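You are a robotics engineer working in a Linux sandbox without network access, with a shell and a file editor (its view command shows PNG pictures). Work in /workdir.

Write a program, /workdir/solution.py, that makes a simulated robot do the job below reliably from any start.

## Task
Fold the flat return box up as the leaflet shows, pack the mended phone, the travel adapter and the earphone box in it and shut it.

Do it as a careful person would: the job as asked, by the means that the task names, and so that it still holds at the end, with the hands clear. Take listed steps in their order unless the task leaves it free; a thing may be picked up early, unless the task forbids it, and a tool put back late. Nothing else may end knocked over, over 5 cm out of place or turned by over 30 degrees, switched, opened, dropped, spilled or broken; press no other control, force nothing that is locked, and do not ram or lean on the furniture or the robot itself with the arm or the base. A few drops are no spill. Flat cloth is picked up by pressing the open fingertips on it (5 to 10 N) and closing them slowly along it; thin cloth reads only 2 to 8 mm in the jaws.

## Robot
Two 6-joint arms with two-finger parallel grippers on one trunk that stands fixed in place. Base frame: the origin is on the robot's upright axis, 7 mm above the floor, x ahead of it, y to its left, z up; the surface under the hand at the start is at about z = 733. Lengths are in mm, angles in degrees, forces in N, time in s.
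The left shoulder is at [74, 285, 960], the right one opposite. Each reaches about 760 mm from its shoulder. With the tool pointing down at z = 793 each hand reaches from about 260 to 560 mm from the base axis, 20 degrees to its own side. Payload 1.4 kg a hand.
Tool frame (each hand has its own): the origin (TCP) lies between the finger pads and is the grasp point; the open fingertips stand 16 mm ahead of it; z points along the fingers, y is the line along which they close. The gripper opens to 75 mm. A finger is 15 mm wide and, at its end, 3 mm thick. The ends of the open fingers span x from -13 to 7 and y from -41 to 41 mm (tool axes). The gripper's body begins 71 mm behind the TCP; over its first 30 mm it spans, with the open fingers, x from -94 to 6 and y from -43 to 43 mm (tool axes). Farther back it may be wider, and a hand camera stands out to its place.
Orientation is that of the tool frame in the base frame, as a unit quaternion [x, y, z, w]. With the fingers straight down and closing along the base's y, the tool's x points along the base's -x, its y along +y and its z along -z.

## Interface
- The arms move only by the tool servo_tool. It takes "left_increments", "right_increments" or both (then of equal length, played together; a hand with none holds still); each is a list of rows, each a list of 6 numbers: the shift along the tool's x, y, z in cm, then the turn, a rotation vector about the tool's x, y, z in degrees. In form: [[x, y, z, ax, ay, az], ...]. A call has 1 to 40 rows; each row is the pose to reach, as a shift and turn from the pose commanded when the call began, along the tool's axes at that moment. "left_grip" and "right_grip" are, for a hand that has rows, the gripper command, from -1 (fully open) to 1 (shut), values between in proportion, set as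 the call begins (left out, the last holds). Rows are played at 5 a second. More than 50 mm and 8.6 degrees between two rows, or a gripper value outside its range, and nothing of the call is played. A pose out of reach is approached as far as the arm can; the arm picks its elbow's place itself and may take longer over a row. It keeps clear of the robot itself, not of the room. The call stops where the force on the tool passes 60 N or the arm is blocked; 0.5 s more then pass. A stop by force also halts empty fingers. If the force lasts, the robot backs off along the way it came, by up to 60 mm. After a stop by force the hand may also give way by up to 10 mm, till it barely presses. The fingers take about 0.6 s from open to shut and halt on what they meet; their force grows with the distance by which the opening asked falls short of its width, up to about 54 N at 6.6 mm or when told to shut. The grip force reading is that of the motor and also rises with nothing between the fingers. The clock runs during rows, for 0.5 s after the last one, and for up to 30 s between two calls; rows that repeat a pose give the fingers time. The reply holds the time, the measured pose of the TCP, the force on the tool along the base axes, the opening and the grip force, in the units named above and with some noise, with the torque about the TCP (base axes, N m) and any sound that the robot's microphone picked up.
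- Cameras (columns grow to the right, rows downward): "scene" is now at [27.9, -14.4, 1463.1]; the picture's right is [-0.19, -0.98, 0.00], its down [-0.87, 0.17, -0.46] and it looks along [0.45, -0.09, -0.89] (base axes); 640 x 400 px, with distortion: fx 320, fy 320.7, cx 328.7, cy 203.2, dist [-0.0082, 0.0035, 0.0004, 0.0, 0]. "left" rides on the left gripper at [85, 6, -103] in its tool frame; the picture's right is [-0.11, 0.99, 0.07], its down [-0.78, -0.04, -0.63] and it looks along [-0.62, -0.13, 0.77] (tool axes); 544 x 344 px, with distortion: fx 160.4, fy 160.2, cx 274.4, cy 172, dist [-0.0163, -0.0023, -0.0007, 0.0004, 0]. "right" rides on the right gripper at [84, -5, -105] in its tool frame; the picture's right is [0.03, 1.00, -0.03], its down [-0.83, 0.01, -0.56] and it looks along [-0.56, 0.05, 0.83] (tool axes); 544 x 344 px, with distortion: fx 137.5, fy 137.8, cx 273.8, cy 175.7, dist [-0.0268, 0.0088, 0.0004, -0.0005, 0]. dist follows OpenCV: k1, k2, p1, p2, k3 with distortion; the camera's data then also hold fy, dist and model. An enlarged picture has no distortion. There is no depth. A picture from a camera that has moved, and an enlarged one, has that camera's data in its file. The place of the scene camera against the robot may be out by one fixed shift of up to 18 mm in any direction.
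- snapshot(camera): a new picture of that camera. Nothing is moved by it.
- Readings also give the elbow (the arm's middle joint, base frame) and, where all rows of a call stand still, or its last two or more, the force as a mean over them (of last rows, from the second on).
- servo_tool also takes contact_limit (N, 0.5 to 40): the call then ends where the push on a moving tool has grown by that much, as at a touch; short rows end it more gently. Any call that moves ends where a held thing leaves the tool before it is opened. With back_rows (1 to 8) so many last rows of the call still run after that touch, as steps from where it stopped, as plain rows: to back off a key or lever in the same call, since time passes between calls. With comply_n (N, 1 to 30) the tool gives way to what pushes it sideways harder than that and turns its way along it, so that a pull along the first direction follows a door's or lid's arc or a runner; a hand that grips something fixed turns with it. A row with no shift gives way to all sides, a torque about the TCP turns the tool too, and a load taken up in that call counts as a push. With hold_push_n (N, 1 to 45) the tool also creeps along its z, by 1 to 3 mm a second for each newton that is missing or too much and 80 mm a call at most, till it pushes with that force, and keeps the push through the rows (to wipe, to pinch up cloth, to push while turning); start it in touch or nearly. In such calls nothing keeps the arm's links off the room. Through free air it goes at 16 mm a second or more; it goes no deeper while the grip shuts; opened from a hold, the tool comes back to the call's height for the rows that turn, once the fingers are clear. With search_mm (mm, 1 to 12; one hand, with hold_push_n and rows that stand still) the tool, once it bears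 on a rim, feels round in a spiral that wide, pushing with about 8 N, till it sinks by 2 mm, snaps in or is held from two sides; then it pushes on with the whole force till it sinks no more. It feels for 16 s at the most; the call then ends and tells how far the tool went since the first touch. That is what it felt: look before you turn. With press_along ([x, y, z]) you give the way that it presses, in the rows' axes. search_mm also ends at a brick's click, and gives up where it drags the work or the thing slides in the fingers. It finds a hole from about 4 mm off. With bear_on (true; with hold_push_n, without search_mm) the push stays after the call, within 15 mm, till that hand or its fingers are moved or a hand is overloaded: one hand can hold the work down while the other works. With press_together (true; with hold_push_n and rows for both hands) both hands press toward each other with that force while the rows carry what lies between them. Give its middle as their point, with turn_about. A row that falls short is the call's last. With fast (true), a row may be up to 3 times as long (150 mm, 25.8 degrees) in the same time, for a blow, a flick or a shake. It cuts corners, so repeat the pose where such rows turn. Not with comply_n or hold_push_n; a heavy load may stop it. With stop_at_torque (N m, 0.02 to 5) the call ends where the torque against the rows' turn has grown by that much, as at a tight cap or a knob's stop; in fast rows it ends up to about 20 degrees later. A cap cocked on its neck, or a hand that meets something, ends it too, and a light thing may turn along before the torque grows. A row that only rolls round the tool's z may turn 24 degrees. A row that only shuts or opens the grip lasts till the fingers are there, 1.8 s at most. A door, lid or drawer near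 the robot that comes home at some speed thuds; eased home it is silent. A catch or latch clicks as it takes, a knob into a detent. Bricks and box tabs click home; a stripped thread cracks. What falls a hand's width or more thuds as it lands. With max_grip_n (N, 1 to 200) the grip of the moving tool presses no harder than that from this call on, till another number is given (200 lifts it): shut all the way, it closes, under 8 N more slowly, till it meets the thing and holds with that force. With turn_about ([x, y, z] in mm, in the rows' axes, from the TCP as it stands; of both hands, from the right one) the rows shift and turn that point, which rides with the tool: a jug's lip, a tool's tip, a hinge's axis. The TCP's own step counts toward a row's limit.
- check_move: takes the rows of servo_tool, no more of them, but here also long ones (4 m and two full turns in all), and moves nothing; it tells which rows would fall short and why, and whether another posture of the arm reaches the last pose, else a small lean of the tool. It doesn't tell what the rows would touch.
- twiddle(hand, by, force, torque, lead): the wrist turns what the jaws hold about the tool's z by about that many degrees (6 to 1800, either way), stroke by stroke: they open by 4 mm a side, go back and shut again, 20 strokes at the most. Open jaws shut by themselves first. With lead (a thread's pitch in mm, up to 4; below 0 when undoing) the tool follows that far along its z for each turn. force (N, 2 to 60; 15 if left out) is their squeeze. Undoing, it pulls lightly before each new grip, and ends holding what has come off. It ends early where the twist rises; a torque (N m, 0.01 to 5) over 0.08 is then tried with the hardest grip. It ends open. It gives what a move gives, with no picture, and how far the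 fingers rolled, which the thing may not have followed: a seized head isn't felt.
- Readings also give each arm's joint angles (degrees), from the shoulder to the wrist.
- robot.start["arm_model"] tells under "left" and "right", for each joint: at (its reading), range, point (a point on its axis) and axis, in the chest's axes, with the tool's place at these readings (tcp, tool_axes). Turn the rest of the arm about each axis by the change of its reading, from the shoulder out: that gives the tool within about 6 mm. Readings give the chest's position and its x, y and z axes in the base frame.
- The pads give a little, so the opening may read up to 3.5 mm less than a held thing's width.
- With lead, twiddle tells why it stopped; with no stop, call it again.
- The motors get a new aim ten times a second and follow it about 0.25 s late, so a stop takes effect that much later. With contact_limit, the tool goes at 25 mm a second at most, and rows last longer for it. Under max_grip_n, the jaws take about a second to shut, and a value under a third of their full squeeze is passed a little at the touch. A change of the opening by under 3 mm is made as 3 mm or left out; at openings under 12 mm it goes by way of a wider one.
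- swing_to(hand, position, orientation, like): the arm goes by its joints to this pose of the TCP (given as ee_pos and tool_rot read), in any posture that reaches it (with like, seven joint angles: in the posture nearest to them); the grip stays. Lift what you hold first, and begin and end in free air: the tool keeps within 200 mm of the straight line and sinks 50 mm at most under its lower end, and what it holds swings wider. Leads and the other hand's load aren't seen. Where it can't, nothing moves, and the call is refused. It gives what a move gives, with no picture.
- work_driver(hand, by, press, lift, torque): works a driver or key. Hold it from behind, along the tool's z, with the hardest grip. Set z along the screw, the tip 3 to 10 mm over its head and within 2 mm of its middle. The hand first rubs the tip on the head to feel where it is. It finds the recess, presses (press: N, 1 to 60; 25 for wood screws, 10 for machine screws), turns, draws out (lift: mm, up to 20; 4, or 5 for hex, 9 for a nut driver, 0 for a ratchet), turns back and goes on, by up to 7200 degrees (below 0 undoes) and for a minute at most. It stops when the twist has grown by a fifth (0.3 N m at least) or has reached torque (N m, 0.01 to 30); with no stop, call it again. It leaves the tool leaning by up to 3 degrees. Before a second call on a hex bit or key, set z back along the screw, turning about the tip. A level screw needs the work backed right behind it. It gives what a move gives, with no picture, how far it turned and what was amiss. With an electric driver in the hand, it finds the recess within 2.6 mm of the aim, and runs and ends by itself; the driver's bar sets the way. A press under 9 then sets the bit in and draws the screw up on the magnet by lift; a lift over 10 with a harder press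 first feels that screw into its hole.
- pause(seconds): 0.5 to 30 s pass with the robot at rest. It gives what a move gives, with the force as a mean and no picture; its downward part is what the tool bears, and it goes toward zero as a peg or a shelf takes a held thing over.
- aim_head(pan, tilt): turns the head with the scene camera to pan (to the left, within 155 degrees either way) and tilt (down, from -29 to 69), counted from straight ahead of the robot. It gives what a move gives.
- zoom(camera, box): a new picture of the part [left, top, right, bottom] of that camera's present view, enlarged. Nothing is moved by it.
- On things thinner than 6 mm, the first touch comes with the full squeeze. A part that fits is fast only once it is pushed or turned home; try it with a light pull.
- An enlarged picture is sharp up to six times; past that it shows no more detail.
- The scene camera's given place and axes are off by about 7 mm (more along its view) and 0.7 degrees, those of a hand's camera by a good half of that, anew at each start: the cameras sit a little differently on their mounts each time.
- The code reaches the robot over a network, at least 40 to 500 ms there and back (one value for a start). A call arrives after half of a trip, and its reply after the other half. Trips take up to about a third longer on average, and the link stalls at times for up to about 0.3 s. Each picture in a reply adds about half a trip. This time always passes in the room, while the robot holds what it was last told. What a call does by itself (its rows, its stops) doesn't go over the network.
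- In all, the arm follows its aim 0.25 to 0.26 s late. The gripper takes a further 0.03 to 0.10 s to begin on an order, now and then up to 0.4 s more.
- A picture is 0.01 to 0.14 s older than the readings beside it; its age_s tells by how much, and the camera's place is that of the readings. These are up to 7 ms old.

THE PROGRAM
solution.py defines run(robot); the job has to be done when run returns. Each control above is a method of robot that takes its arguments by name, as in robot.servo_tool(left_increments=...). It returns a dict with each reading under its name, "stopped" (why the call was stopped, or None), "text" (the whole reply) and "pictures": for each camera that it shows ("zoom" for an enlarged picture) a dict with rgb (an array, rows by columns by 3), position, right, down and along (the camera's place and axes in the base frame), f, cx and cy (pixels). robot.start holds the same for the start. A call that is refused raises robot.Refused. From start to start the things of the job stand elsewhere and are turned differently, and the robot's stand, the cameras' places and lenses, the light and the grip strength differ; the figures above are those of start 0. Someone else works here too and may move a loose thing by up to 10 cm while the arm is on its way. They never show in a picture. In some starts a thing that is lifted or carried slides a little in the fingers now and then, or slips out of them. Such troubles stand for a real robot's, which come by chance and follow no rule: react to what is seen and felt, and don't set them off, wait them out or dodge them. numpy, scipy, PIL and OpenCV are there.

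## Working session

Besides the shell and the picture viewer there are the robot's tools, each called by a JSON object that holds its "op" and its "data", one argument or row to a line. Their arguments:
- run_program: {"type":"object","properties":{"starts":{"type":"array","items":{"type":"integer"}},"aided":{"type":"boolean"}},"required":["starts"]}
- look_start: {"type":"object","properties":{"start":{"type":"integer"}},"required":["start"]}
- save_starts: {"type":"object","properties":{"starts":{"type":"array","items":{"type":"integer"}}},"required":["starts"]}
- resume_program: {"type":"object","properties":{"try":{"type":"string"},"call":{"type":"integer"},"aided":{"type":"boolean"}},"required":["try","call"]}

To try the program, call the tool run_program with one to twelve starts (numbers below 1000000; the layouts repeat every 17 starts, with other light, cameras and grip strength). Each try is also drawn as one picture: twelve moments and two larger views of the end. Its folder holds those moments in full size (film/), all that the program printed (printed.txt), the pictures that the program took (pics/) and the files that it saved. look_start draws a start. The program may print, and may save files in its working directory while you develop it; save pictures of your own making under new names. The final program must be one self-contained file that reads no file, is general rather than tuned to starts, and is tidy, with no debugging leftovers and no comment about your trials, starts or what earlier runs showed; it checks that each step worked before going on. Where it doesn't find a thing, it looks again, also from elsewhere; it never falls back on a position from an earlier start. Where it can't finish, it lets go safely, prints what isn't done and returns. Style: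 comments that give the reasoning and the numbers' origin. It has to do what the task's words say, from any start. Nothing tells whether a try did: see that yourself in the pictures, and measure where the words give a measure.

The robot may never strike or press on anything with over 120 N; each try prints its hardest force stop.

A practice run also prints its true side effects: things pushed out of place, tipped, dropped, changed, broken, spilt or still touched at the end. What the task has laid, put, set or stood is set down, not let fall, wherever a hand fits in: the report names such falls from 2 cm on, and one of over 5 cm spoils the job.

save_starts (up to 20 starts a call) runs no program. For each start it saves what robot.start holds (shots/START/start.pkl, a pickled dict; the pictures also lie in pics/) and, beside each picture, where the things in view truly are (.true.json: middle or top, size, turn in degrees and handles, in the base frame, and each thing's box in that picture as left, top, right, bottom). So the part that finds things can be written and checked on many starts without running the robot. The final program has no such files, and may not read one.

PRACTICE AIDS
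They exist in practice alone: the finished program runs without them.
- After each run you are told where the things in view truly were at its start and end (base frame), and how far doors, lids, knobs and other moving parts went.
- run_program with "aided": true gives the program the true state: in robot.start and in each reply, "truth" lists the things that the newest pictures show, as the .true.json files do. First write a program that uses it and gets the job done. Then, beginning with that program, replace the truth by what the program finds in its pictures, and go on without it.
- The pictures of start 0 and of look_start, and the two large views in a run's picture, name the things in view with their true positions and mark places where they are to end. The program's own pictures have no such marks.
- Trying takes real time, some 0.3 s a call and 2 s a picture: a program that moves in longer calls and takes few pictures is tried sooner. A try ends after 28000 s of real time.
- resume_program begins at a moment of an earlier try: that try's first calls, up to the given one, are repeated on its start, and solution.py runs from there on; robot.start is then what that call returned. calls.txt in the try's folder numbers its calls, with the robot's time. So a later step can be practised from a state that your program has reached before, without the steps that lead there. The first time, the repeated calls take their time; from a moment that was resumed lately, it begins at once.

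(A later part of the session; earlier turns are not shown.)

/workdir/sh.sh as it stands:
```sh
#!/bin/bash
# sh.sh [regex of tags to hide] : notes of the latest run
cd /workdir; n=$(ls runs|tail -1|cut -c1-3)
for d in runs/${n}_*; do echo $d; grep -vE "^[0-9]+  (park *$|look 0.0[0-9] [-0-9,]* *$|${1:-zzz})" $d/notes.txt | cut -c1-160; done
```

{"op": "run_program", "data": {
  "starts": [34,35,37,39,40,41,42,43],
  "aided": true
}}

```text
start 34: the program ran to its end; ended at 530 s after 226 calls; force stops 0; side effects: none; picture: runs/074_start34/film.png
truly, at the start (base frame, mm): flat return box middle [382.0, 5.0, 735.0], turned -134.0 degrees; mended phone middle [324.0, 227.0, 742.0], turned 143.0 degrees; flat return box inside top [383.0, 4.0, 736.0], turned -134.0 degrees; travel adapter middle [528.0, -341.0, 745.0], turned 60.0 degrees; earphone box middle [386.0, -300.0, 743.0], turned -143.0 degrees; flat return box right front ear middle [232.0, -11.0, 735.0], turned to -0.0 degrees (shut 90.0, open 0.0); flat return box front wall middle [313.0, 72.0, 735.0], turned to -0.0 degrees (shut 90.0, open 0.0); flat return box wall top middle [293.0, 91.0, 735.0], turned to -0.0 degrees (shut 90.0, open 0.0); flat return box inner wall middle [273.0, 110.0, 735.0], turned to -0.0 degrees (shut 90.0, open 0.0); flat return box right side middle [302.0, -79.0, 735.0], turned to 0.0 degrees (shut 90.0, open 0.0); flat return box left front ear middle [393.0, 156.0, 735.0], turned to -0.0 degrees (shut 90.0, open 0.0); flat return box right back ear middle [371.0, -145.0, 735.0], turned to 0.0 degrees (shut 90.0, open 0.0); flat return box back wall middle [452.0, -62.0, 735.0], turned to -0.0 degrees (shut 90.0, open 0.0); flat return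 box left side middle [463.0, 88.0, 735.0], turned to 0.0 degrees (shut 90.0, open 0.0); flat return box right lid wing middle [446.0, -203.0, 735.0], turned to 0.0 degrees (shut 90.0, open 0.0); flat return box left back ear middle [532.0, 22.0, 735.0], turned to 0.0 degrees (shut 90.0, open 0.0)
truly, at the end (base frame, mm): flat return box middle [435.0, 10.0, 735.0], turned -94.0 degrees; mended phone middle [323.0, 227.0, 742.0], turned 143.0 degrees; flat return box inside top [437.0, 10.0, 736.0], turned -94.0 degrees; travel adapter middle [528.0, -341.0, 745.0], turned 60.0 degrees; earphone box middle [386.0, -300.0, 743.0], turned -143.0 degrees; blue charging lead middle [325.0, 347.0, 736.0]; green charging lead middle [322.0, 496.0, 736.0]; narrow green plug middle [410.0, 443.0, 737.0], turned -97.0 degrees; narrow blue plug middle [422.0, 335.0, 737.0], turned -84.0 degrees; wide blue plug middle [438.0, 354.0, 738.0], turned -93.0 degrees; wide green plug middle [440.0, 508.0, 738.0], turned -96.0 degrees; flat return box left front ear middle [351.0, 126.0, 759.0], turned to -38.5 degrees (shut 90.0, open 0.0); flat return box right front ear middle [336.0, -94.0, 759.0], turned to -37.5 degrees (shut 90.0, open 0.0); charger switch middle [545.0, 575.0, 796.0], slid to 0.0 (shut 0.0, open 14.0); flat return box right side middle [429.0, -82.0, 760.0], turned to 88.1 degrees (shut 90.0, open 0.0); flat return box left side middle [441.0, 102.0, 760.0], turned to 88.5 degrees (shut 90.0, open 0.0)
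truly, parts that move: flat return box right front ear turns from 90 (shut) to 0 (open) degrees: -0 at the start, -75 to 0.1 on the way, -37.5 at the end; flat return box front wall turns from 90 (shut) to 0 (open) degrees: -0 at the start, -0 to -0 on the way, 0 at the end; flat return box wall top turns from 90 (shut) to 0 (open) degrees: -0 at the start, -0 to -0 on the way, 0 at the end; flat return box inner wall turns from 90 (shut) to 0 (open) degrees: -0 at the start, -0 to -0 on the way, 0 at the end; flat return box right side turns from 90 (shut) to 0 (open) degrees: 0 at the start, -0.2 to 160 on the way, 88.1 at the end; flat return box left front ear turns from 90 (shut) to 0 (open) degrees: -0 at the start, -76.2 to -0 on the way, -38.5 at the end; flat return box right back ear turns from 90 (shut) to 0 (open) degrees: 0 at the start, -74.9 to 0 on the way, -37.5 at the end; flat return box back wall turns from 90 (shut) to 0 (open) degrees: -0 at the start, -0 to -0 on the way, 0 at the end

start 35: the program ran to its end; ended at 314 s after 125 calls; force stops 0; side effects: none; picture: runs/074_start35/film.png
truly, at the start (base frame, mm): flat return box middle [310.0, -123.0, 737.0], turned -98.0 degrees; mended phone middle [352.0, 131.0, 744.0], turned 75.0 degrees; flat return box inside top [312.0, -123.0, 738.0], turned -98.0 degrees; travel adapter middle [547.0, -345.0, 746.0], turned -109.0 degrees; earphone box middle [257.0, -358.0, 746.0], turned -44.0 degrees; flat return box left front ear middle [230.0, 6.0, 737.0], turned to -0.0 degrees (shut 90.0, open 0.0); flat return box left side middle [327.0, -8.0, 737.0], turned to 0.0 degrees (shut 90.0, open 0.0); flat return box front wall middle [215.0, -109.0, 737.0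], turned to -0.0 degrees (shut 90.0, open 0.0); flat return box right side middle [293.0, -238.0, 737.0], turned to 0.0 degrees (shut 90.0, open 0.0); flat return box wall top middle [187.0, -105.0, 737.0], turned to -0.0 degrees (shut 90.0, open 0.0); flat return box left back ear middle [421.0, -22.0, 737.0], turned to 0.0 degrees (shut 90.0, open 0.0); flat return box inner wall middle [160.0, -102.0, 737.0], turned to -0.0 degrees (shut 90.0, open 0.0); flat return box right front ear middle [197.0, -224.0, 737.0], turned to -0.0 degrees (shut 90.0, open 0.0); flat return box right back ear middle [388.0, -252.0, 737.0], turned to 0.0 degrees (shut 90.0, open 0.0); flat return box back wall middle [405.0, -137.0, 737.0], turned to -0.0 degrees (shut 90.0, open 0.0); flat return box right lid wing middle [483.0, -255.0, 737.0], turned to 0.0 degrees (shut 90.0, open 0.0)
truly, at the end (base frame, mm): flat return box middle [416.0, -76.0, 737.0], turned -92.0 degrees; mended phone middle [352.0, 131.0, 744.0], turned 75.0 degrees; flat return box inside top [417.0, -76.0, 738.0], turned -92.0 degrees; travel adapter middle [547.0, -345.0, 746.0], turned -109.0 degrees; earphone box middle [257.0, -358.0, 746.0], turned -44.0 degrees; green charging lead middle [382.0, 336.0, 737.0]; blue charging lead middle [385.0, 324.0, 739.0]; flat return box right front ear middle [321.0, -184.0, 760.0], turned to -37.0 degrees (shut 90.0, open 0.0); wide green plug middle [443.0, 429.0, 740.0], turned -65.0 degrees; wide blue plug middle [470.0, 318.0, 740.0], turned -158.0 degrees; flat return box right side middle [413.0, -169.0, 761.0], turned to 88.0 degrees (shut 90.0, open 0.0); narrow blue plug middle [464.0, 222.0, 739.0], turned -136.0 degrees; narrow green plug middle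 [508.0, 314.0, 739.0], turned -57.0 degrees; flat return box inner wall middle [264.0, -72.0, 737.0], turned to 0.0 degrees (shut 90.0, open 0.0); flat return box right back ear middle [502.0, -188.0, 760.0], turned to -37.1 degrees (shut 90.0, open 0.0); flat return box wall top middle [292.0, -73.0, 737.0], turned to 0.0 degrees (shut 90.0, open 0.0)
truly, parts that move: flat return box left front ear turns from 90 (shut) to 0 (open) degrees: -0 at the start, -75.9 to -0 on the way, -38.4 at the end; flat return box left side turns from 90 (shut) to 0 (open) degrees: 0 at the start, 0 to 160.2 on the way, 88.6 at the end; flat return box front wall turns from 90 (shut) to 0 (open) degrees: -0 at the start, -0 to -0 on the way, 0 at the end; flat return box right side turns from 90 (shut) to 0 (open) degrees: 0 at the start, 0 to 159.7 on the way, 88 at the end; flat return box wall top turns from 90 (shut) to 0 (open) degrees: -0 at the start, -0 to -0 on the way, 0 at the end; flat return box left back ear turns from 90 (shut) to 0 (open) degrees: 0 at the start, -75.8 to 0.1 on the way, -38.4 at the end; flat return box inner wall turns from 90 (shut) to 0 (open) degrees: -0 at the start, -0 to -0 on the way, 0 at the end; flat return box right front ear turns from 90 (shut) to 0 (open) degrees: -0 at the start, -74.1 to 0.1 on the way, -37 at the end

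start 37: the program ran to its end; ended at 362 s after 147 calls; force stops 0; side effects: none; picture: runs/074_start37/film.png
truly, at the start (base frame, mm): flat return box middle [366.0, -27.0, 745.0], turned -77.0 degrees; mended phone middle [499.0, 194.0, 753.0], turned 14.0 degrees; flat return box inside top [368.0, -26.0, 747.0], turned -77.0 degrees; travel adapter middle [326.0, -303.0, 755.0], turned 145.0 degrees; earphone box middle [449.0, -251.0, 754.0], turned -85.0 degrees; flat return box left side middle [340.0, 87.0, 745.0], turned to 0.0 degrees (shut 90.0, open 0.0); flat return box right front ear middle [297.0, -162.0, 745.0], turned to -0.0 degrees (shut 90.0, open 0.0); flat return box right side middle [392.0, -140.0, 745.0], turned to 0.0 degrees (shut 90.0, open 0.0); flat return box left front ear middle [245.0, 65.0, 745.0], turned to -0.0 degrees (shut 90.0, open 0.0); flat return box left back ear middle [434.0, 108.0, 745.0], turned to 0.0 degrees (shut 90.0, open 0.0); flat return box front wall middle [272.0, -48.0, 745.0], turned to -0.0 degrees (shut 90.0, open 0.0); flat return box right back ear middle [485.0, -119.0, 745.0], turned to 0.0 degrees (shut 90.0, open 0.0); flat return box wall top middle [245.0, -54.0, 745.0], turned to -0.0 degrees (shut 90.0, open 0.0); flat return box back wall middle [460.0, -5.0, 745.0], turned to -0.0 degrees (shut 90.0, open 0.0); flat return box inner wall middle [218.0, -60.0, 745.0], turned to -0.0 degrees (shut 90.0, open 0.0); flat return box left lid wing middle [528.0, 118.0, 745.0], turned to 0.0 degrees (shut 90.0, open 0.0)
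truly, at the end (base frame, mm): flat return box middle [422.0, 11.0, 745.0], turned -80.0 degrees; mended phone middle [499.0, 194.0, 753.0], turned 14.0 degrees; flat return box inside top [423.0, 11.0, 747.0], turned -80.0 degrees; travel adapter middle [326.0, -303.0, 755.0], turned 145.0 degrees; earphone box middle [449.0, -251.0, 754.0], turned -85.0 degrees; blue charging lead middle [352.0, 411.0, 746.0]; green charging lead middle [324.0, 507.0, 748.0]; narrow green plug middle [396.0, 512.0, 747.0], turned -29.0 degrees; narrow blue plug middle [452.0, 366.0, 747.0], turned -90.0 degrees; wide blue plug middle [461.0, 454.0, 748.0], turned -98.0 degrees; wide green plug middle [440.0, 517.0, 749.0], turned -87.0 degrees; flat return box right front ear middle [351.0, -113.0, 769.0], turned to -39.0 degrees (shut 90.0, open 0.0); flat return box left front ear middle [313.0, 104.0, 769.0], turned to -37.5 degrees (shut 90.0, open 0.0); flat return box left side middle [406.0, 102.0, 770.0], turned to 88.3 degrees (shut 90.0, open 0.0); flat return box right side middle [437.0, -80.0, 770.0], turned to 88.9 degrees (shut 90.0, open 0.0); charger switch middle [547.0, 587.0, 806.0], slid to 0.0 (shut 0.0, open 14.0)
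truly, parts that move: flat return box left side turns from 90 (shut) to 0 (open) degrees: 0 at the start, 0 to 159.9 on the way, 88.3 at the end; flat return box right front ear turns from 90 (shut) to 0 (open) degrees: -0 at the start, -76.1 to 0.1 on the way, -39 at the end; flat return box right side turns from 90 (shut) to 0 (open) degrees: 0 at the start, 0 to 160.3 on the way, 88.9 at the end; flat return box left front ear turns from 90 (shut) to 0 (open) degrees: -0 at the start, -74.7 to -0 on the way, -37.5 at the end; flat return box left back ear turns from 90 (shut) to 0 (open) degrees: 0 at the start, -74.6 to 0.1 on the way, -37.6 at the end; flat return box front wall turns from 90 (shut) to 0 (open) degrees: -0 at the start, -0 to 0.2 on the way, 0.1 at the end; flat return box right back ear turns from 90 (shut) to 0 (open) degrees: 0 at the start, -76 to 0.1 on the way, -39 at the end; flat return box wall top turns from 90 (shut) to 0 (open) degrees: -0 at the start, -0 to -0 on the way, -0 at the end

start 39: the program ran to its end; ended at 343 s after 153 calls; force stops 0; side effects: none; picture: runs/074_start39/film.png
truly, at the start (base frame, mm): flat return box middle [364.0, 8.0, 745.0], turned -112.0 degrees; mended phone middle [567.0, 168.0, 752.0], turned 152.0 degrees; flat return box inside top [366.0, 7.0, 746.0], turned -112.0 degrees; travel adapter middle [549.0, -271.0, 755.0], turned -110.0 degrees; earphone box middle [350.0, -296.0, 753.0], turned 165.0 degrees; flat return box wall top middle [249.0, 55.0, 745.0], turned to -0.0 degrees (shut 90.0, open 0.0); flat return box inner wall middle [224.0, 66.0, 745.0], turned to -0.0 degrees (shut 90.0, open 0.0); flat return box front wall middle [275.0, 45.0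, 745.0], turned to -0.0 degrees (shut 90.0, open 0.0); flat return box left front ear middle [318.0, 152.0, 745.0], turned to -0.0 degrees (shut 90.0, open 0.0); flat return box right back ear middle [409.0, -135.0, 745.0], turned to 0.0 degrees (shut 90.0, open 0.0); flat return box right side middle [320.0, -99.0, 745.0], turned to 0.0 degrees (shut 90.0, open 0.0); flat return box left side middle [408.0, 116.0, 745.0], turned to 0.0 degrees (shut 90.0, open 0.0); flat return box right front ear middle [230.0, -62.0, 745.0], turned to -0.0 degrees (shut 90.0, open 0.0); flat return box right lid wing middle [500.0, -162.0, 745.0], turned to 0.0 degrees (shut 90.0, open 0.0); flat return box back wall middle [453.0, -28.0, 745.0], turned to -0.0 degrees (shut 90.0, open 0.0); flat return box left back ear middle [497.0, 79.0, 745.0], turned to 0.0 degrees (shut 90.0, open 0.0)
truly, at the end (base frame, mm): flat return box middle [416.0, -12.0, 745.0], turned -97.0 degrees; mended phone middle [567.0, 168.0, 752.0], turned 152.0 degrees; flat return box inside top [418.0, -12.0, 746.0], turned -97.0 degrees; travel adapter middle [549.0, -271.0, 755.0], turned -110.0 degrees; earphone box middle [350.0, -296.0, 753.0], turned 165.0 degrees; blue charging lead middle [345.0, 339.0, 746.0]; green charging lead middle [330.0, 478.0, 746.0]; wide blue plug middle [443.0, 345.0, 748.0], turned -96.0 degrees; narrow green plug middle [435.0, 473.0, 747.0], turned -51.0 degrees; narrow blue plug middle [455.0, 324.0, 747.0], turned -91.0 degrees; wide green plug middle [426.0, 515.0, 748.0], turned -97.0 degrees; flat return box right front ear middle [314.0, -110.0, 770.0], turned to -40.8 degrees (shut 90.0, open 0.0); flat return box left front ear middle [338.0, 108.0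, 769.0], turned to -36.8 degrees (shut 90.0, open 0.0); flat return box right side middle [406.0, -101.0, 770.0], turned to 93.2 degrees (shut 90.0, open 0.0); flat return box left side middle [427.0, 80.0, 770.0], turned to 87.1 degrees (shut 90.0, open 0.0); flat return box right back ear middle [492.0, -130.0, 770.0], turned to -40.8 degrees (shut 90.0, open 0.0)
truly, parts that move: flat return box wall top turns from 90 (shut) to 0 (open) degrees: -0 at the start, -0 to -0 on the way, -0 at the end; flat return box inner wall turns from 90 (shut) to 0 (open) degrees: -0 at the start, -0 to -0 on the way, -0 at the end; flat return box front wall turns from 90 (shut) to 0 (open) degrees: -0 at the start, -0 to 0.1 on the way, 0 at the end; flat return box left front ear turns from 90 (shut) to 0 (open) degrees: -0 at the start, -74.7 to -0 on the way, -36.8 at the end; flat return box right back ear turns from 90 (shut) to 0 (open) degrees: 0 at the start, -76.7 to 0 on the way, -40.8 at the end; flat return box right side turns from 90 (shut) to 0 (open) degrees: 0 at the start, -0.1 to 160.4 on the way, 93.2 at the end; flat return box left side turns from 90 (shut) to 0 (open) degrees: 0 at the start, 0 to 159.9 on the way, 87.1 at the end; flat return box right front ear turns from 90 (shut) to 0 (open) degrees: -0 at the start, -76.8 to -0 on the way, -40.8 at the end

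start 40: the program ran to its end; ended at 292 s after 126 calls; force stops 0; side effects: none; picture: runs/074_start40/film.png
truly, at the start (base frame, mm): flat return box middle [432.0, -137.0, 743.0], turned -69.0 degrees; mended phone middle [506.0, 188.0, 749.0], turned -26.0 degrees; flat return box inside top [433.0, -136.0, 744.0], turned -69.0 degrees; travel adapter middle [682.0, -329.0, 753.0], turned 2.0 degrees; earphone box middle [479.0, -406.0, 752.0], turned 35.0 degrees; flat return box inner wall middle [290.0, -192.0, 743.0], turned to -0.0 degrees (shut 90.0, open 0.0); flat return box wall top middle [316.0, -182.0, 743.0], turned to -0.0 degrees (shut 90.0, open 0.0); flat return box right front ear middle [383.0, -280.0, 743.0], turned to -0.0 degrees (shut 90.0, open 0.0); flat return box left front ear middle [299.0, -64.0, 743.0], turned to -0.0 degrees (shut 90.0, open 0.0); flat return box front wall middle [342.0, -172.0, 743.0], turned to -0.0 degrees (shut 90.0, open 0.0); flat return box left side middle [390.0, -29.0, 743.0], turned to 0.0 degrees (shut 90.0, open 0.0); flat return box right side middle [474.0, -245.0, 743.0], turned to 0.0 degrees (shut 90.0, open 0.0); flat return box left back ear middle [479.0, 6.0, 743.0], turned to 0.0 degrees (shut 90.0, open 0.0); flat return box right back ear middle [563.0, -211.0, 743.0], turned to 0.0 degrees (shut 90.0, open 0.0); flat return box back wall middle [522.0, -102.0, 743.0], turned to -0.0 degrees (shut 90.0, open 0.0); blue charging lead middle [389.0, 311.0, 745.0]
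truly, at the end (base frame, mm): flat return box middle [422.0, -15.0, 743.0], turned -91.0 degrees; mended phone middle [506.0, 188.0, 749.0], turned -26.0 degrees; flat return box inside top [424.0, -15.0, 744.0], turned -91.0 degrees; travel adapter middle [682.0, -329.0, 753.0], turned 2.0 degrees; earphone box middle [479.0, -406.0, 752.0], turned 35.0 degrees; blue charging lead middle [389.0, 311.0, 745.0]; green charging lead middle [441.0, 388.0, 743.0]; flat return box right front ear middle [330.0, -122.0, 768.0], turned to -41.2 degrees (shut 90.0, open 0.0); wide blue plug middle [485.0, 333.0, 746.0], turned -92.0 degrees; narrow blue plug middle [498.0, 300.0, 745.0], turned -78.0 degrees; wide green plug middle [495.0, 478.0, 746.0], turned -58.0 degrees; flat return box left front ear middle [333.0, 98.0, 767.0], turned to -38.4 degrees (shut 90.0, open 0.0); flat return box right side middle [421.0, -105.0, 767.0], turned to 93.3 degrees (shut 90.0, open 0.0); narrow green plug middle [563.0, 410.0, 745.0], turned -56.0 degrees; flat return box left side middle [424.0, 78.0, 767.0], turned to 87.9 degrees (shut 90.0, open 0.0); flat return box right back ear middle [509.0, -124.0, 768.0], turned to -41.2 degrees (shut 90.0, open 0.0)
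truly, parts that move: flat return box inner wall turns from 90 (shut) to 0 (open) degrees: -0 at the start, -0 to -0 on the way, -0 at the end; flat return box wall top turns from 90 (shut) to 0 (open) degrees: -0 at the start, -0 to -0 on the way, -0 at the end; flat return box right front ear turns from 90 (shut) to 0 (open) degrees: -0 at the start, -77.2 to -0 on the way, -41.2 at the end; flat return box left front ear turns from 90 (shut) to 0 (open) degrees: -0 at the start, -76.4 to -0 on the way, -38.4 at the end; flat return box front wall turns from 90 (shut) to 0 (open) degrees: -0 at the start, -0 to -0 on the way, -0 at the end; flat return box left side turns from 90 (shut) to 0 (open) degrees: 0 at the start, 0 to 160.4 on the way, 87.9 at the end; flat return box right side turns from 90 (shut) to 0 (open) degrees: 0 at the start, 0 to 160.5 on the way, 93.3 at the end; flat return box left back ear turns from 90 (shut) to 0 (open) degrees: 0 at the start, -76.4 to 0 on the way, -38.5 at the end

start 41: the program ran to its end; ended at 263 s after 120 calls; force stops 0; side effects: none; picture: runs/074_start41/film.png
truly, at the start (base frame, mm): flat return box middle [437.0, 18.0, 733.0], turned -103.0 degrees; mended phone middle [503.0, 202.0, 740.0], turned 167.0 degrees; flat return box inside top [439.0, 18.0, 734.0], turned -103.0 degrees; travel adapter middle [687.0, -179.0, 742.0], turned -153.0 degrees; earphone box middle [605.0, -236.0, 741.0], turned -75.0 degrees; flat return box right side middle [411.0, -95.0, 733.0], turned to 0.0 degrees (shut 90.0, open 0.0); flat return box right front ear middle [316.0, -73.0, 733.0], turned to -0.0 degrees (shut 90.0, open 0.0); flat return box right back ear middle [504.0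, -117.0, 733.0], turned to 0.0 degrees (shut 90.0, open 0.0); green charging lead middle [430.0, 409.0, 734.0]; flat return box front wall middle [343.0, 40.0, 733.0], turned to -0.0 degrees (shut 90.0, open 0.0); flat return box wall top middle [316.0, 47.0, 733.0], turned to -0.0 degrees (shut 90.0, open 0.0); blue charging lead middle [435.0, 321.0, 734.0]; flat return box inner wall middle [290.0, 53.0, 733.0], turned to -0.0 degrees (shut 90.0, open 0.0); flat return box back wall middle [531.0, -4.0, 733.0], turned to -0.0 degrees (shut 90.0, open 0.0); flat return box right lid wing middle [598.0, -128.0, 733.0], turned to 0.0 degrees (shut 90.0, open 0.0); wide green plug middle [518.0, 488.0, 736.0], turned -82.0 degrees
truly, at the end (base frame, mm): flat return box middle [402.0, 7.0, 733.0], turned -90.0 degrees; mended phone middle [503.0, 202.0, 740.0], turned 167.0 degrees; flat return box inside top [404.0, 7.0, 734.0], turned -90.0 degrees; travel adapter middle [687.0, -179.0, 742.0], turned -153.0 degrees; earphone box middle [605.0, -236.0, 741.0], turned -75.0 degrees; green charging lead middle [430.0, 409.0, 734.0]; blue charging lead middle [435.0, 321.0, 734.0]; flat return box left front ear middle [313.0, 118.0, 758.0], turned to -42.4 degrees (shut 90.0, open 0.0); flat return box right front ear middle [312.0, -104.0, 758.0], turned to -42.0 degrees (shut 90.0, open 0.0); wide blue plug middle [525.0, 399.0, 736.0], turned -72.0 degrees; wide green plug middle [518.0, 488.0, 736.0], turned -82.0 degrees; narrow green plug middle [541.0, 365.0, 735.0], turned -67.0 degrees; flat return box left side middle [402.0, 98.0, 757.0], turned to 91.4 degrees (shut 90.0, open 0.0); flat return box right side middle [402.0, -84.0, 757.0], turned to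 90.9 degrees (shut 90.0, open 0.0); narrow blue plug middle [549.0, 280.0, 735.0], turned -89.0 degrees; flat return box left back ear middle [491.0, 116.0, 758.0], turned to -42.5 degrees (shut 90.0, open 0.0)
truly, parts that move: flat return box right side turns from 90 (shut) to 0 (open) degrees: 0 at the start, 0 to 161 on the way, 90.9 at the end; flat return box right front ear turns from 90 (shut) to 0 (open) degrees: -0 at the start, -78.8 to -0 on the way, -42 at the end; flat return box right back ear turns from 90 (shut) to 0 (open) degrees: 0 at the start, -78.7 to 0.1 on the way, -42 at the end; flat return box front wall turns from 90 (shut) to 0 (open) degrees: -0 at the start, -0 to 0.1 on the way, 0.1 at the end; flat return box wall top turns from 90 (shut) to 0 (open) degrees: -0 at the start, -0 to -0 on the way, -0 at the end; flat return box inner wall turns from 90 (shut) to 0 (open) degrees: -0 at the start, -0 to -0 on the way, -0 at the end; flat return box back wall turns from 90 (shut) to 0 (open) degrees: -0 at the start, -0 to -0 on the way, 0 at the end; flat return box right lid wing turns from 90 (shut) to 0 (open) degrees: 0 at the start, 0 to 0 on the way, 0 at the end

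start 42: the program ran to its end; ended at 315 s after 140 calls; force stops 0; side effects: none; picture: runs/074_start42/film.png
truly, at the start (base frame, mm): flat return box middle [481.0, -49.0, 745.0], turned -111.0 degrees; mended phone middle [455.0, 188.0, 753.0], turned -151.0 degrees; flat return box inside top [482.0, -50.0, 747.0], turned -111.0 degrees; travel adapter middle [500.0, -334.0, 755.0], turned 76.0 degrees; earphone box middle [405.0, -290.0, 754.0], turned 10.0 degrees; green charging lead middle [346.0, 399.0, 746.0]; blue charging lead middle [380.0, 325.0, 746.0]; wide green plug middle [436.0, 457.0, 748.0], turned -67.0 degrees; flat return box right side middle [439.0, -157.0, 745.0], turned to 0.0 degrees (shut 90.0, open 0.0); narrow green plug middle [450.0, 420.0, 748.0], turned -63.0 degrees; flat return box right front ear middle [348.0, -122.0, 745.0], turned to -0.0 degrees (shut 90.0, open 0.0); narrow blue plug middle [450.0, 304.0, 748.0], turned -69.0 degrees; flat return box right back ear middle [528.0, -192.0, 745.0], turned to 0.0 degrees (shut 90.0, open 0.0); wide blue plug middle [507.0, 340.0, 748.0], turned -93.0 degrees; flat return box right lid wing middle [620.0, -217.0, 745.0], turned to 0.0 degrees (shut 90.0, open 0.0); flat return box front wall middle [391.0, -14.0, 745.0], turned to -0.0 degrees (shut 90.0, open 0.0)
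truly, at the end (base frame, mm): flat return box middle [428.0, 20.0, 745.0], turned -89.0 degrees; mended phone middle [485.0, 220.0, 753.0], turned -160.0 degrees; flat return box inside top [430.0, 20.0, 747.0], turned -89.0 degrees; travel adapter middle [500.0, -334.0, 755.0], turned 76.0 degrees; earphone box middle [405.0, -290.0, 754.0], turned 10.0 degrees; green charging lead middle [346.0, 399.0, 746.0]; blue charging lead middle [380.0, 325.0, 746.0]; wide green plug middle [436.0, 457.0, 748.0], turned -67.0 degrees; narrow green plug middle [450.0, 420.0, 748.0], turned -63.0 degrees; narrow blue plug middle [450.0, 304.0, 748.0], turned -69.0 degrees; flat return box left front ear middle [337.0, 130.0, 770.0], turned to -42.5 degrees (shut 90.0, open 0.0); wide blue plug middle [507.0, 340.0, 748.0], turned -93.0 degrees; flat return box right front ear middle [338.0, -91.0, 770.0], turned to -39.6 degrees (shut 90.0, open 0.0); flat return box left side middle [427.0, 111.0, 770.0], turned to 91.7 degrees (shut 90.0, open 0.0); flat return box right side middle [429.0, -72.0, 770.0], turned to 88.9 degrees (shut 90.0, open 0.0); flat return box left back ear middle [515.0, 131.0, 770.0], turned to -42.6 degrees (shut 90.0, open 0.0)
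truly, parts that move: flat return box right side turns from 90 (shut) to 0 (open) degrees: 0 at the start, 0 to 160.5 on the way, 88.9 at the end; flat return box right front ear turns from 90 (shut) to 0 (open) degrees: -0 at the start, -76.8 to -0 on the way, -39.6 at the end; flat return box right back ear turns from 90 (shut) to 0 (open) degrees: 0 at the start, -76.8 to 0 on the way, -39.6 at the end; flat return box right lid wing turns from 90 (shut) to 0 (open) degrees: 0 at the start, 0 to 0 on the way, 0 at the end; flat return box front wall turns from 90 (shut) to 0 (open) degrees: -0 at the start, -0 to 0.1 on the way, 0.1 at the end; flat return box left front ear turns from 90 (shut) to 0 (open) degrees: -0 at the start, -78.9 to 0.1 on the way, -42.5 at the end; charger switch slides from 0 (shut) to 14 (open) mm: 0 at the start, 0 to 0 on the way, 0 at the end; flat return box wall top turns from 90 (shut) to 0 (open) degrees: -0 at the start, -0 to -0 on the way, -0 at the end

start 43: the program ran to its end; ended at 295 s after 129 calls; force stops 0; side effects: none; picture: runs/074_start43/film.png
truly, at the start (base frame, mm): flat return box middle [459.0, 4.0, 743.0], turned -90.0 degrees; mended phone middle [354.0, 244.0, 750.0], turned -31.0 degrees; flat return box inside top [461.0, 4.0, 745.0], turned -90.0 degrees; travel adapter middle [520.0, -229.0, 753.0], turned 150.0 degrees; earphone box middle [326.0, -193.0, 753.0], turned 164.0 degrees; flat return box left front ear middle [362.0, 120.0, 743.0], turned to -0.0 degrees (shut 90.0, open 0.0); flat return box right front ear middle [361.0, -112.0, 743.0], turned to -0.0 degrees (shut 90.0, open 0.0); flat return box right side middle [458.0, -112.0, 743.0], turned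 to 0.0 degrees (shut 90.0, open 0.0); flat return box inner wall middle [307.0, 5.0, 743.0], turned to -0.0 degrees (shut 90.0, open 0.0); flat return box wall top middle [335.0, 5.0, 743.0], turned to -0.0 degrees (shut 90.0, open 0.0); flat return box front wall middle [363.0, 4.0, 743.0], turned to -0.0 degrees (shut 90.0, open 0.0); flat return box left side middle [460.0, 120.0, 743.0], turned to 0.0 degrees (shut 90.0, open 0.0); narrow blue plug middle [384.0, 331.0, 746.0], turned -89.0 degrees; flat return box right back ear middle [554.0, -113.0, 743.0], turned to 0.0 degrees (shut 90.0, open 0.0); flat return box left back ear middle [555.0, 119.0, 743.0], turned to 0.0 degrees (shut 90.0, open 0.0); blue charging lead middle [295.0, 396.0, 744.0]
truly, at the end (base frame, mm): flat return box middle [430.0, 0.0, 743.0], turned -89.0 degrees; mended phone middle [354.0, 244.0, 750.0], turned -31.0 degrees; flat return box inside top [431.0, 0.0, 745.0], turned -89.0 degrees; travel adapter middle [520.0, -229.0, 753.0], turned 150.0 degrees; earphone box middle [326.0, -193.0, 753.0], turned 164.0 degrees; blue charging lead middle [295.0, 396.0, 744.0]; green charging lead middle [301.0, 492.0, 744.0]; narrow blue plug middle [384.0, 331.0, 746.0], turned -89.0 degrees; wide blue plug middle [408.0, 458.0, 746.0], turned -74.0 degrees; flat return box left front ear middle [337.0, 109.0, 767.0], turned to -38.0 degrees (shut 90.0, open 0.0); flat return box right front ear middle [341.0, -112.0, 767.0], turned to -39.6 degrees (shut 90.0, open 0.0); flat return box left side middle [428.0, 92.0, 768.0], turned to 87.9 degrees (shut 90.0, open 0.0); flat return box right side middle [431.0, -92.0, 768.0], turned to 88.6 degrees (shut 90.0, open 0.0); charger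 switch middle [530.0, 593.0, 805.0], slid to 0.0 (shut 0.0, open 14.0); flat return box left back ear middle [518.0, 111.0, 767.0], turned to -38.0 degrees (shut 90.0, open 0.0); flat return box right back ear middle [521.0, -108.0, 767.0], turned to -39.6 degrees (shut 90.0, open 0.0)
truly, parts that move: flat return box left front ear turns from 90 (shut) to 0 (open) degrees: -0 at the start, -75.9 to 0.1 on the way, -38 at the end; flat return box right front ear turns from 90 (shut) to 0 (open) degrees: -0 at the start, -77.4 to 0.1 on the way, -39.6 at the end; flat return box right side turns from 90 (shut) to 0 (open) degrees: 0 at the start, 0 to 160.7 on the way, 88.6 at the end; flat return box inner wall turns from 90 (shut) to 0 (open) degrees: -0 at the start, -0 to -0 on the way, 0 at the end; flat return box wall top turns from 90 (shut) to 0 (open) degrees: -0 at the start, -0 to -0 on the way, 0 at the end; flat return box front wall turns from 90 (shut) to 0 (open) degrees: -0 at the start, -0 to 0.1 on the way, 0 at the end; flat return box left side turns from 90 (shut) to 0 (open) degrees: 0 at the start, 0 to 160.3 on the way, 87.9 at the end; flat return box right back ear turns from 90 (shut) to 0 (open) degrees: 0 at the start, -77.3 to 0.1 on the way, -39.6 at the end
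```

```bash
cd /workdir; ./sh.sh "open|bear|hold|lift|up |folded|free|end|squeeze|shoved|look|#" | grep -vE "^[0-9]+ (left|right) |blank" | cut -c1-120
```

```text
runs/074_start34
28 LOOK! 0.41 2,-2,11
38 LOOK! 0.40 2,-1,9
48 LOOK! 0.41 1,-2,9
58 LOOK! 0.30 1,0,6
98 AGAIN square_up it did not hold
183 MU 0.23/2 0.38/2 0.49/3 0.58/4 0.75/4 0.90/5 1.14/6
197  let go l -21,85,69 F 2,-1,-1 w14 ls=48 
217  let go r -16,-77,74 F 1,0,-1 w14 
runs/074_start35
82 MU 0.08/2 0.28/3 0.32/4 0.48/4 0.61/5 0.87/6 0.80/7
96  let go l -14,71,77 F 2,-1,-1 w14 
116  let go r -15,-81,67 F 0,1,-1 w14 
runs/074_start37
104 MU 0.14/2 0.38/3 0.51/3 0.64/4 0.74/5 0.87/6 1.03/6
118  let go l -7,88,73 F 2,-1,-1 w14 BOX -1,8,0 
138  let go r -19,-89,62 F 1,0,-1 w14 rs=51 BOX -1,4,0 
runs/074_start39
28 LOOK! 0.02 0,0,2
104 MU 0.14/1 0.36/2 0.53/3 0.62/3 0.75/4 0.76/5 1.09/6
118  let go l -22,93,61 F 1,-1,0 w14 ls=49 
138  let go r -12,-91,68 F 1,0,0 w14 
144 AGAIN side_up it did not hold
runs/074_start40
77 MU 0.30/2 0.36/3 0.45/4 0.57/5 0.69/5 0.88/6 1.08/7
91  let go l -17,77,75 F 2,-1,0 w14 
111  let go r -20,-102,66 F 1,1,-1 w14 rs=46 
117 AGAIN side_up it did not hold
runs/074_start41
77 MU 0.27/1 0.34/2 0.55/3 0.62/4 0.86/5 0.92/6 0.98/7
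91  let go l -16,88,71 F 2,0,-1 w14 BOX -7,19,0 
111  let go r -13,-82,75 F 1,1,-1 w14 BOX -3,-19,0 
119  park BOX -2,-3,0 
runs/074_start42
71 MU 0.18/14
82 STOP None ['row 7 (row 7: the arm would meet the other arm; short by 10.0 mm and 0.0 degrees)']
82 AT side_up:1686 side_up:1084 pry:1190 move:747 play:716
83 STOP None ['row 1 (row 1: the arm would meet the other arm; short by 4.0 mm and 0.0 degrees)']
84 STOP None ['row 3 (row 3: the arm would meet the other arm; short by 12.0 mm and 0.0 degrees)']
85 STOP None ['row 2 (row 2: the arm would meet the other arm; short by 22.0 mm and 2.0 degrees)']
86 STOP None ['row 1 (row 1: the arm would meet the other arm; short by 18.0 mm and 2.0 degrees)']
87 STOP None ['row 1 (row 1: the arm would meet the other arm; short by 16.0 mm and 2.0 degrees)']
88 STOP stopped in row 1 (left hand): the arm was blocked (hand on the other arm); the commanded pose is now the measure
90 AGAIN side_up a move was cut short: out of reach
94 AT side_up:1686 side_up:1082 hold:1020
98 AGAIN side_up the finger does not pin the card where it should
111  let go l -19,76,76 F 2,-1,0 w14 BOX -2,21,-1 
131  let go r -15,-80,76 F 1,1,0 w14 BOX 1,-7,-1 
runs/074_start43
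86 MU 0.26/2 0.40/3 0.53/3 0.61/4 0.55/5 0.58/5 0.69/17
100  let go l -19,78,67 F 2,-1,0 w14 
120  let go r -18,-75,70 F 2,1,-1 w14 
```

```bash
cd /workdir; for s in 34 37; do grep -E "blank|squeeze|shoved|# 1" runs/074_start$s/notes.txt | cut -c1-70 | head -14; done; grep -hE "lift" runs/074_start{34,35,40,43}/notes.txt | cut -c1-70;  grep -hE "look.* [lr]s " runs/074_start*/notes.txt | awk '{printf "%s ",$6}'
```

```text
4 blank 376,-3,748 -44 off -6,-8,15
23  squeeze l 0,144,1 F 2,9,6 
23  squeeze r -2,-157,-1 F 0,-11,9 
26  shoved l 27,129,1 F 8,1,4 BOX -16,-8,-19 
26  shoved r -54,-143,-1 F -10,-8,10 BOX -16,-8,-19 
33  squeeze l 0,144,1 F 1,9,5 BOX 1,6,0 
33  squeeze r 0,-133,-2 F -1,-7,4 BOX 1,6,0 
36  shoved l 28,135,2 F 10,2,4 BOX -8,-4,-17 
36  shoved r -46,-140,-2 F -9,-5,10 BOX -8,-4,-17 
43  squeeze l -2,150,0 F -4,10,7 BOX 3,11,-1 
43  squeeze r 0,-128,-2 F -2,-6,4 BOX 3,11,-1 
46  shoved l 31,142,2 F 8,8,6 BOX -2,5,-18 
46  shoved r -41,-134,-2 F -9,-2,7 BOX -2,5,-18 
53  squeeze l -1,151,1 F 1,10,5 BOX 3,13,-1 
4 blank 374,-40,753 12 off 8,-13,9
23  squeeze l 0,133,1 F -3,7,5 BOX 3,-7,0 
23  squeeze r -3,-145,1 F -1,-10,7 BOX 3,-7,0 
26  shoved l -16,133,1 F -7,1,10 BOX -5,-11,5 
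26  shoved r 4,-148,2 F -3,-15,9 BOX -5,-11,5 
32  squeeze l -2,138,1 F -2,8,6 
32  squeeze r -2,-139,2 F -4,-8,5 
35  shoved l -18,141,1 F -7,6,6 BOX 4,1,8 
35  shoved r 19,-138,2 F 7,-4,5 BOX 4,1,8 
41  squeeze l -2,137,1 F -2,7,5 
41  squeeze r -3,-140,2 F -2,-7,4 
44  shoved l -17,139,1 F -9,6,6 BOX 5,-1,9 
44  shoved r 19,-139,2 F 7,-7,4 BOX 5,-1,9 
50  squeeze l -1,139,1 F -3,8,6 
194  lift l -18,142,3 F 3,15,-1 w13 ls=4 
195  lift l -19,66,56 F -1,0,0 w14 ls=54 
214  lift r -18,-142,1 F 2,-14,0 w13 rs=4 
215  lift r -13,-57,62 F 1,0,-1 w14 rs=31 
93  lift l -16,141,4 F 2,14,1 w13 ls=4 
94  lift l -11,50,67 F 0,0,-1 w14 
113  lift r -16,-141,3 F 1,-14,0 w13 rs=4 
114  lift r -15,-62,53 F -1,0,-1 w14 rs=6 
88  lift l -18,142,2 F 2,15,0 w12 ls=4 
89  lift l -14,57,64 F 0,0,-1 w14 ls=33 
108  lift r -16,-143,6 F 2,-15,1 w13 rs=4 
109  lift r -16,-82,55 F -1,-3,0 w14 rs=94 
97  lift l -17,142,4 F 2,14,0 w13 ls=4 
98  lift l -16,58,56 F 0,-1,-1 w14 
117  lift r -17,-142,3 F 2,-15,-1 w12 rs=4 
118  lift r -15,-56,57 F 0,0,-2 w14 
88/88 87/88 88/89 88/88 90/88 88/89 87/87 84/86 93/93 88/88 85/86 92/93 91/92 90/91 91/92 88/89 87/88 88/89 
```

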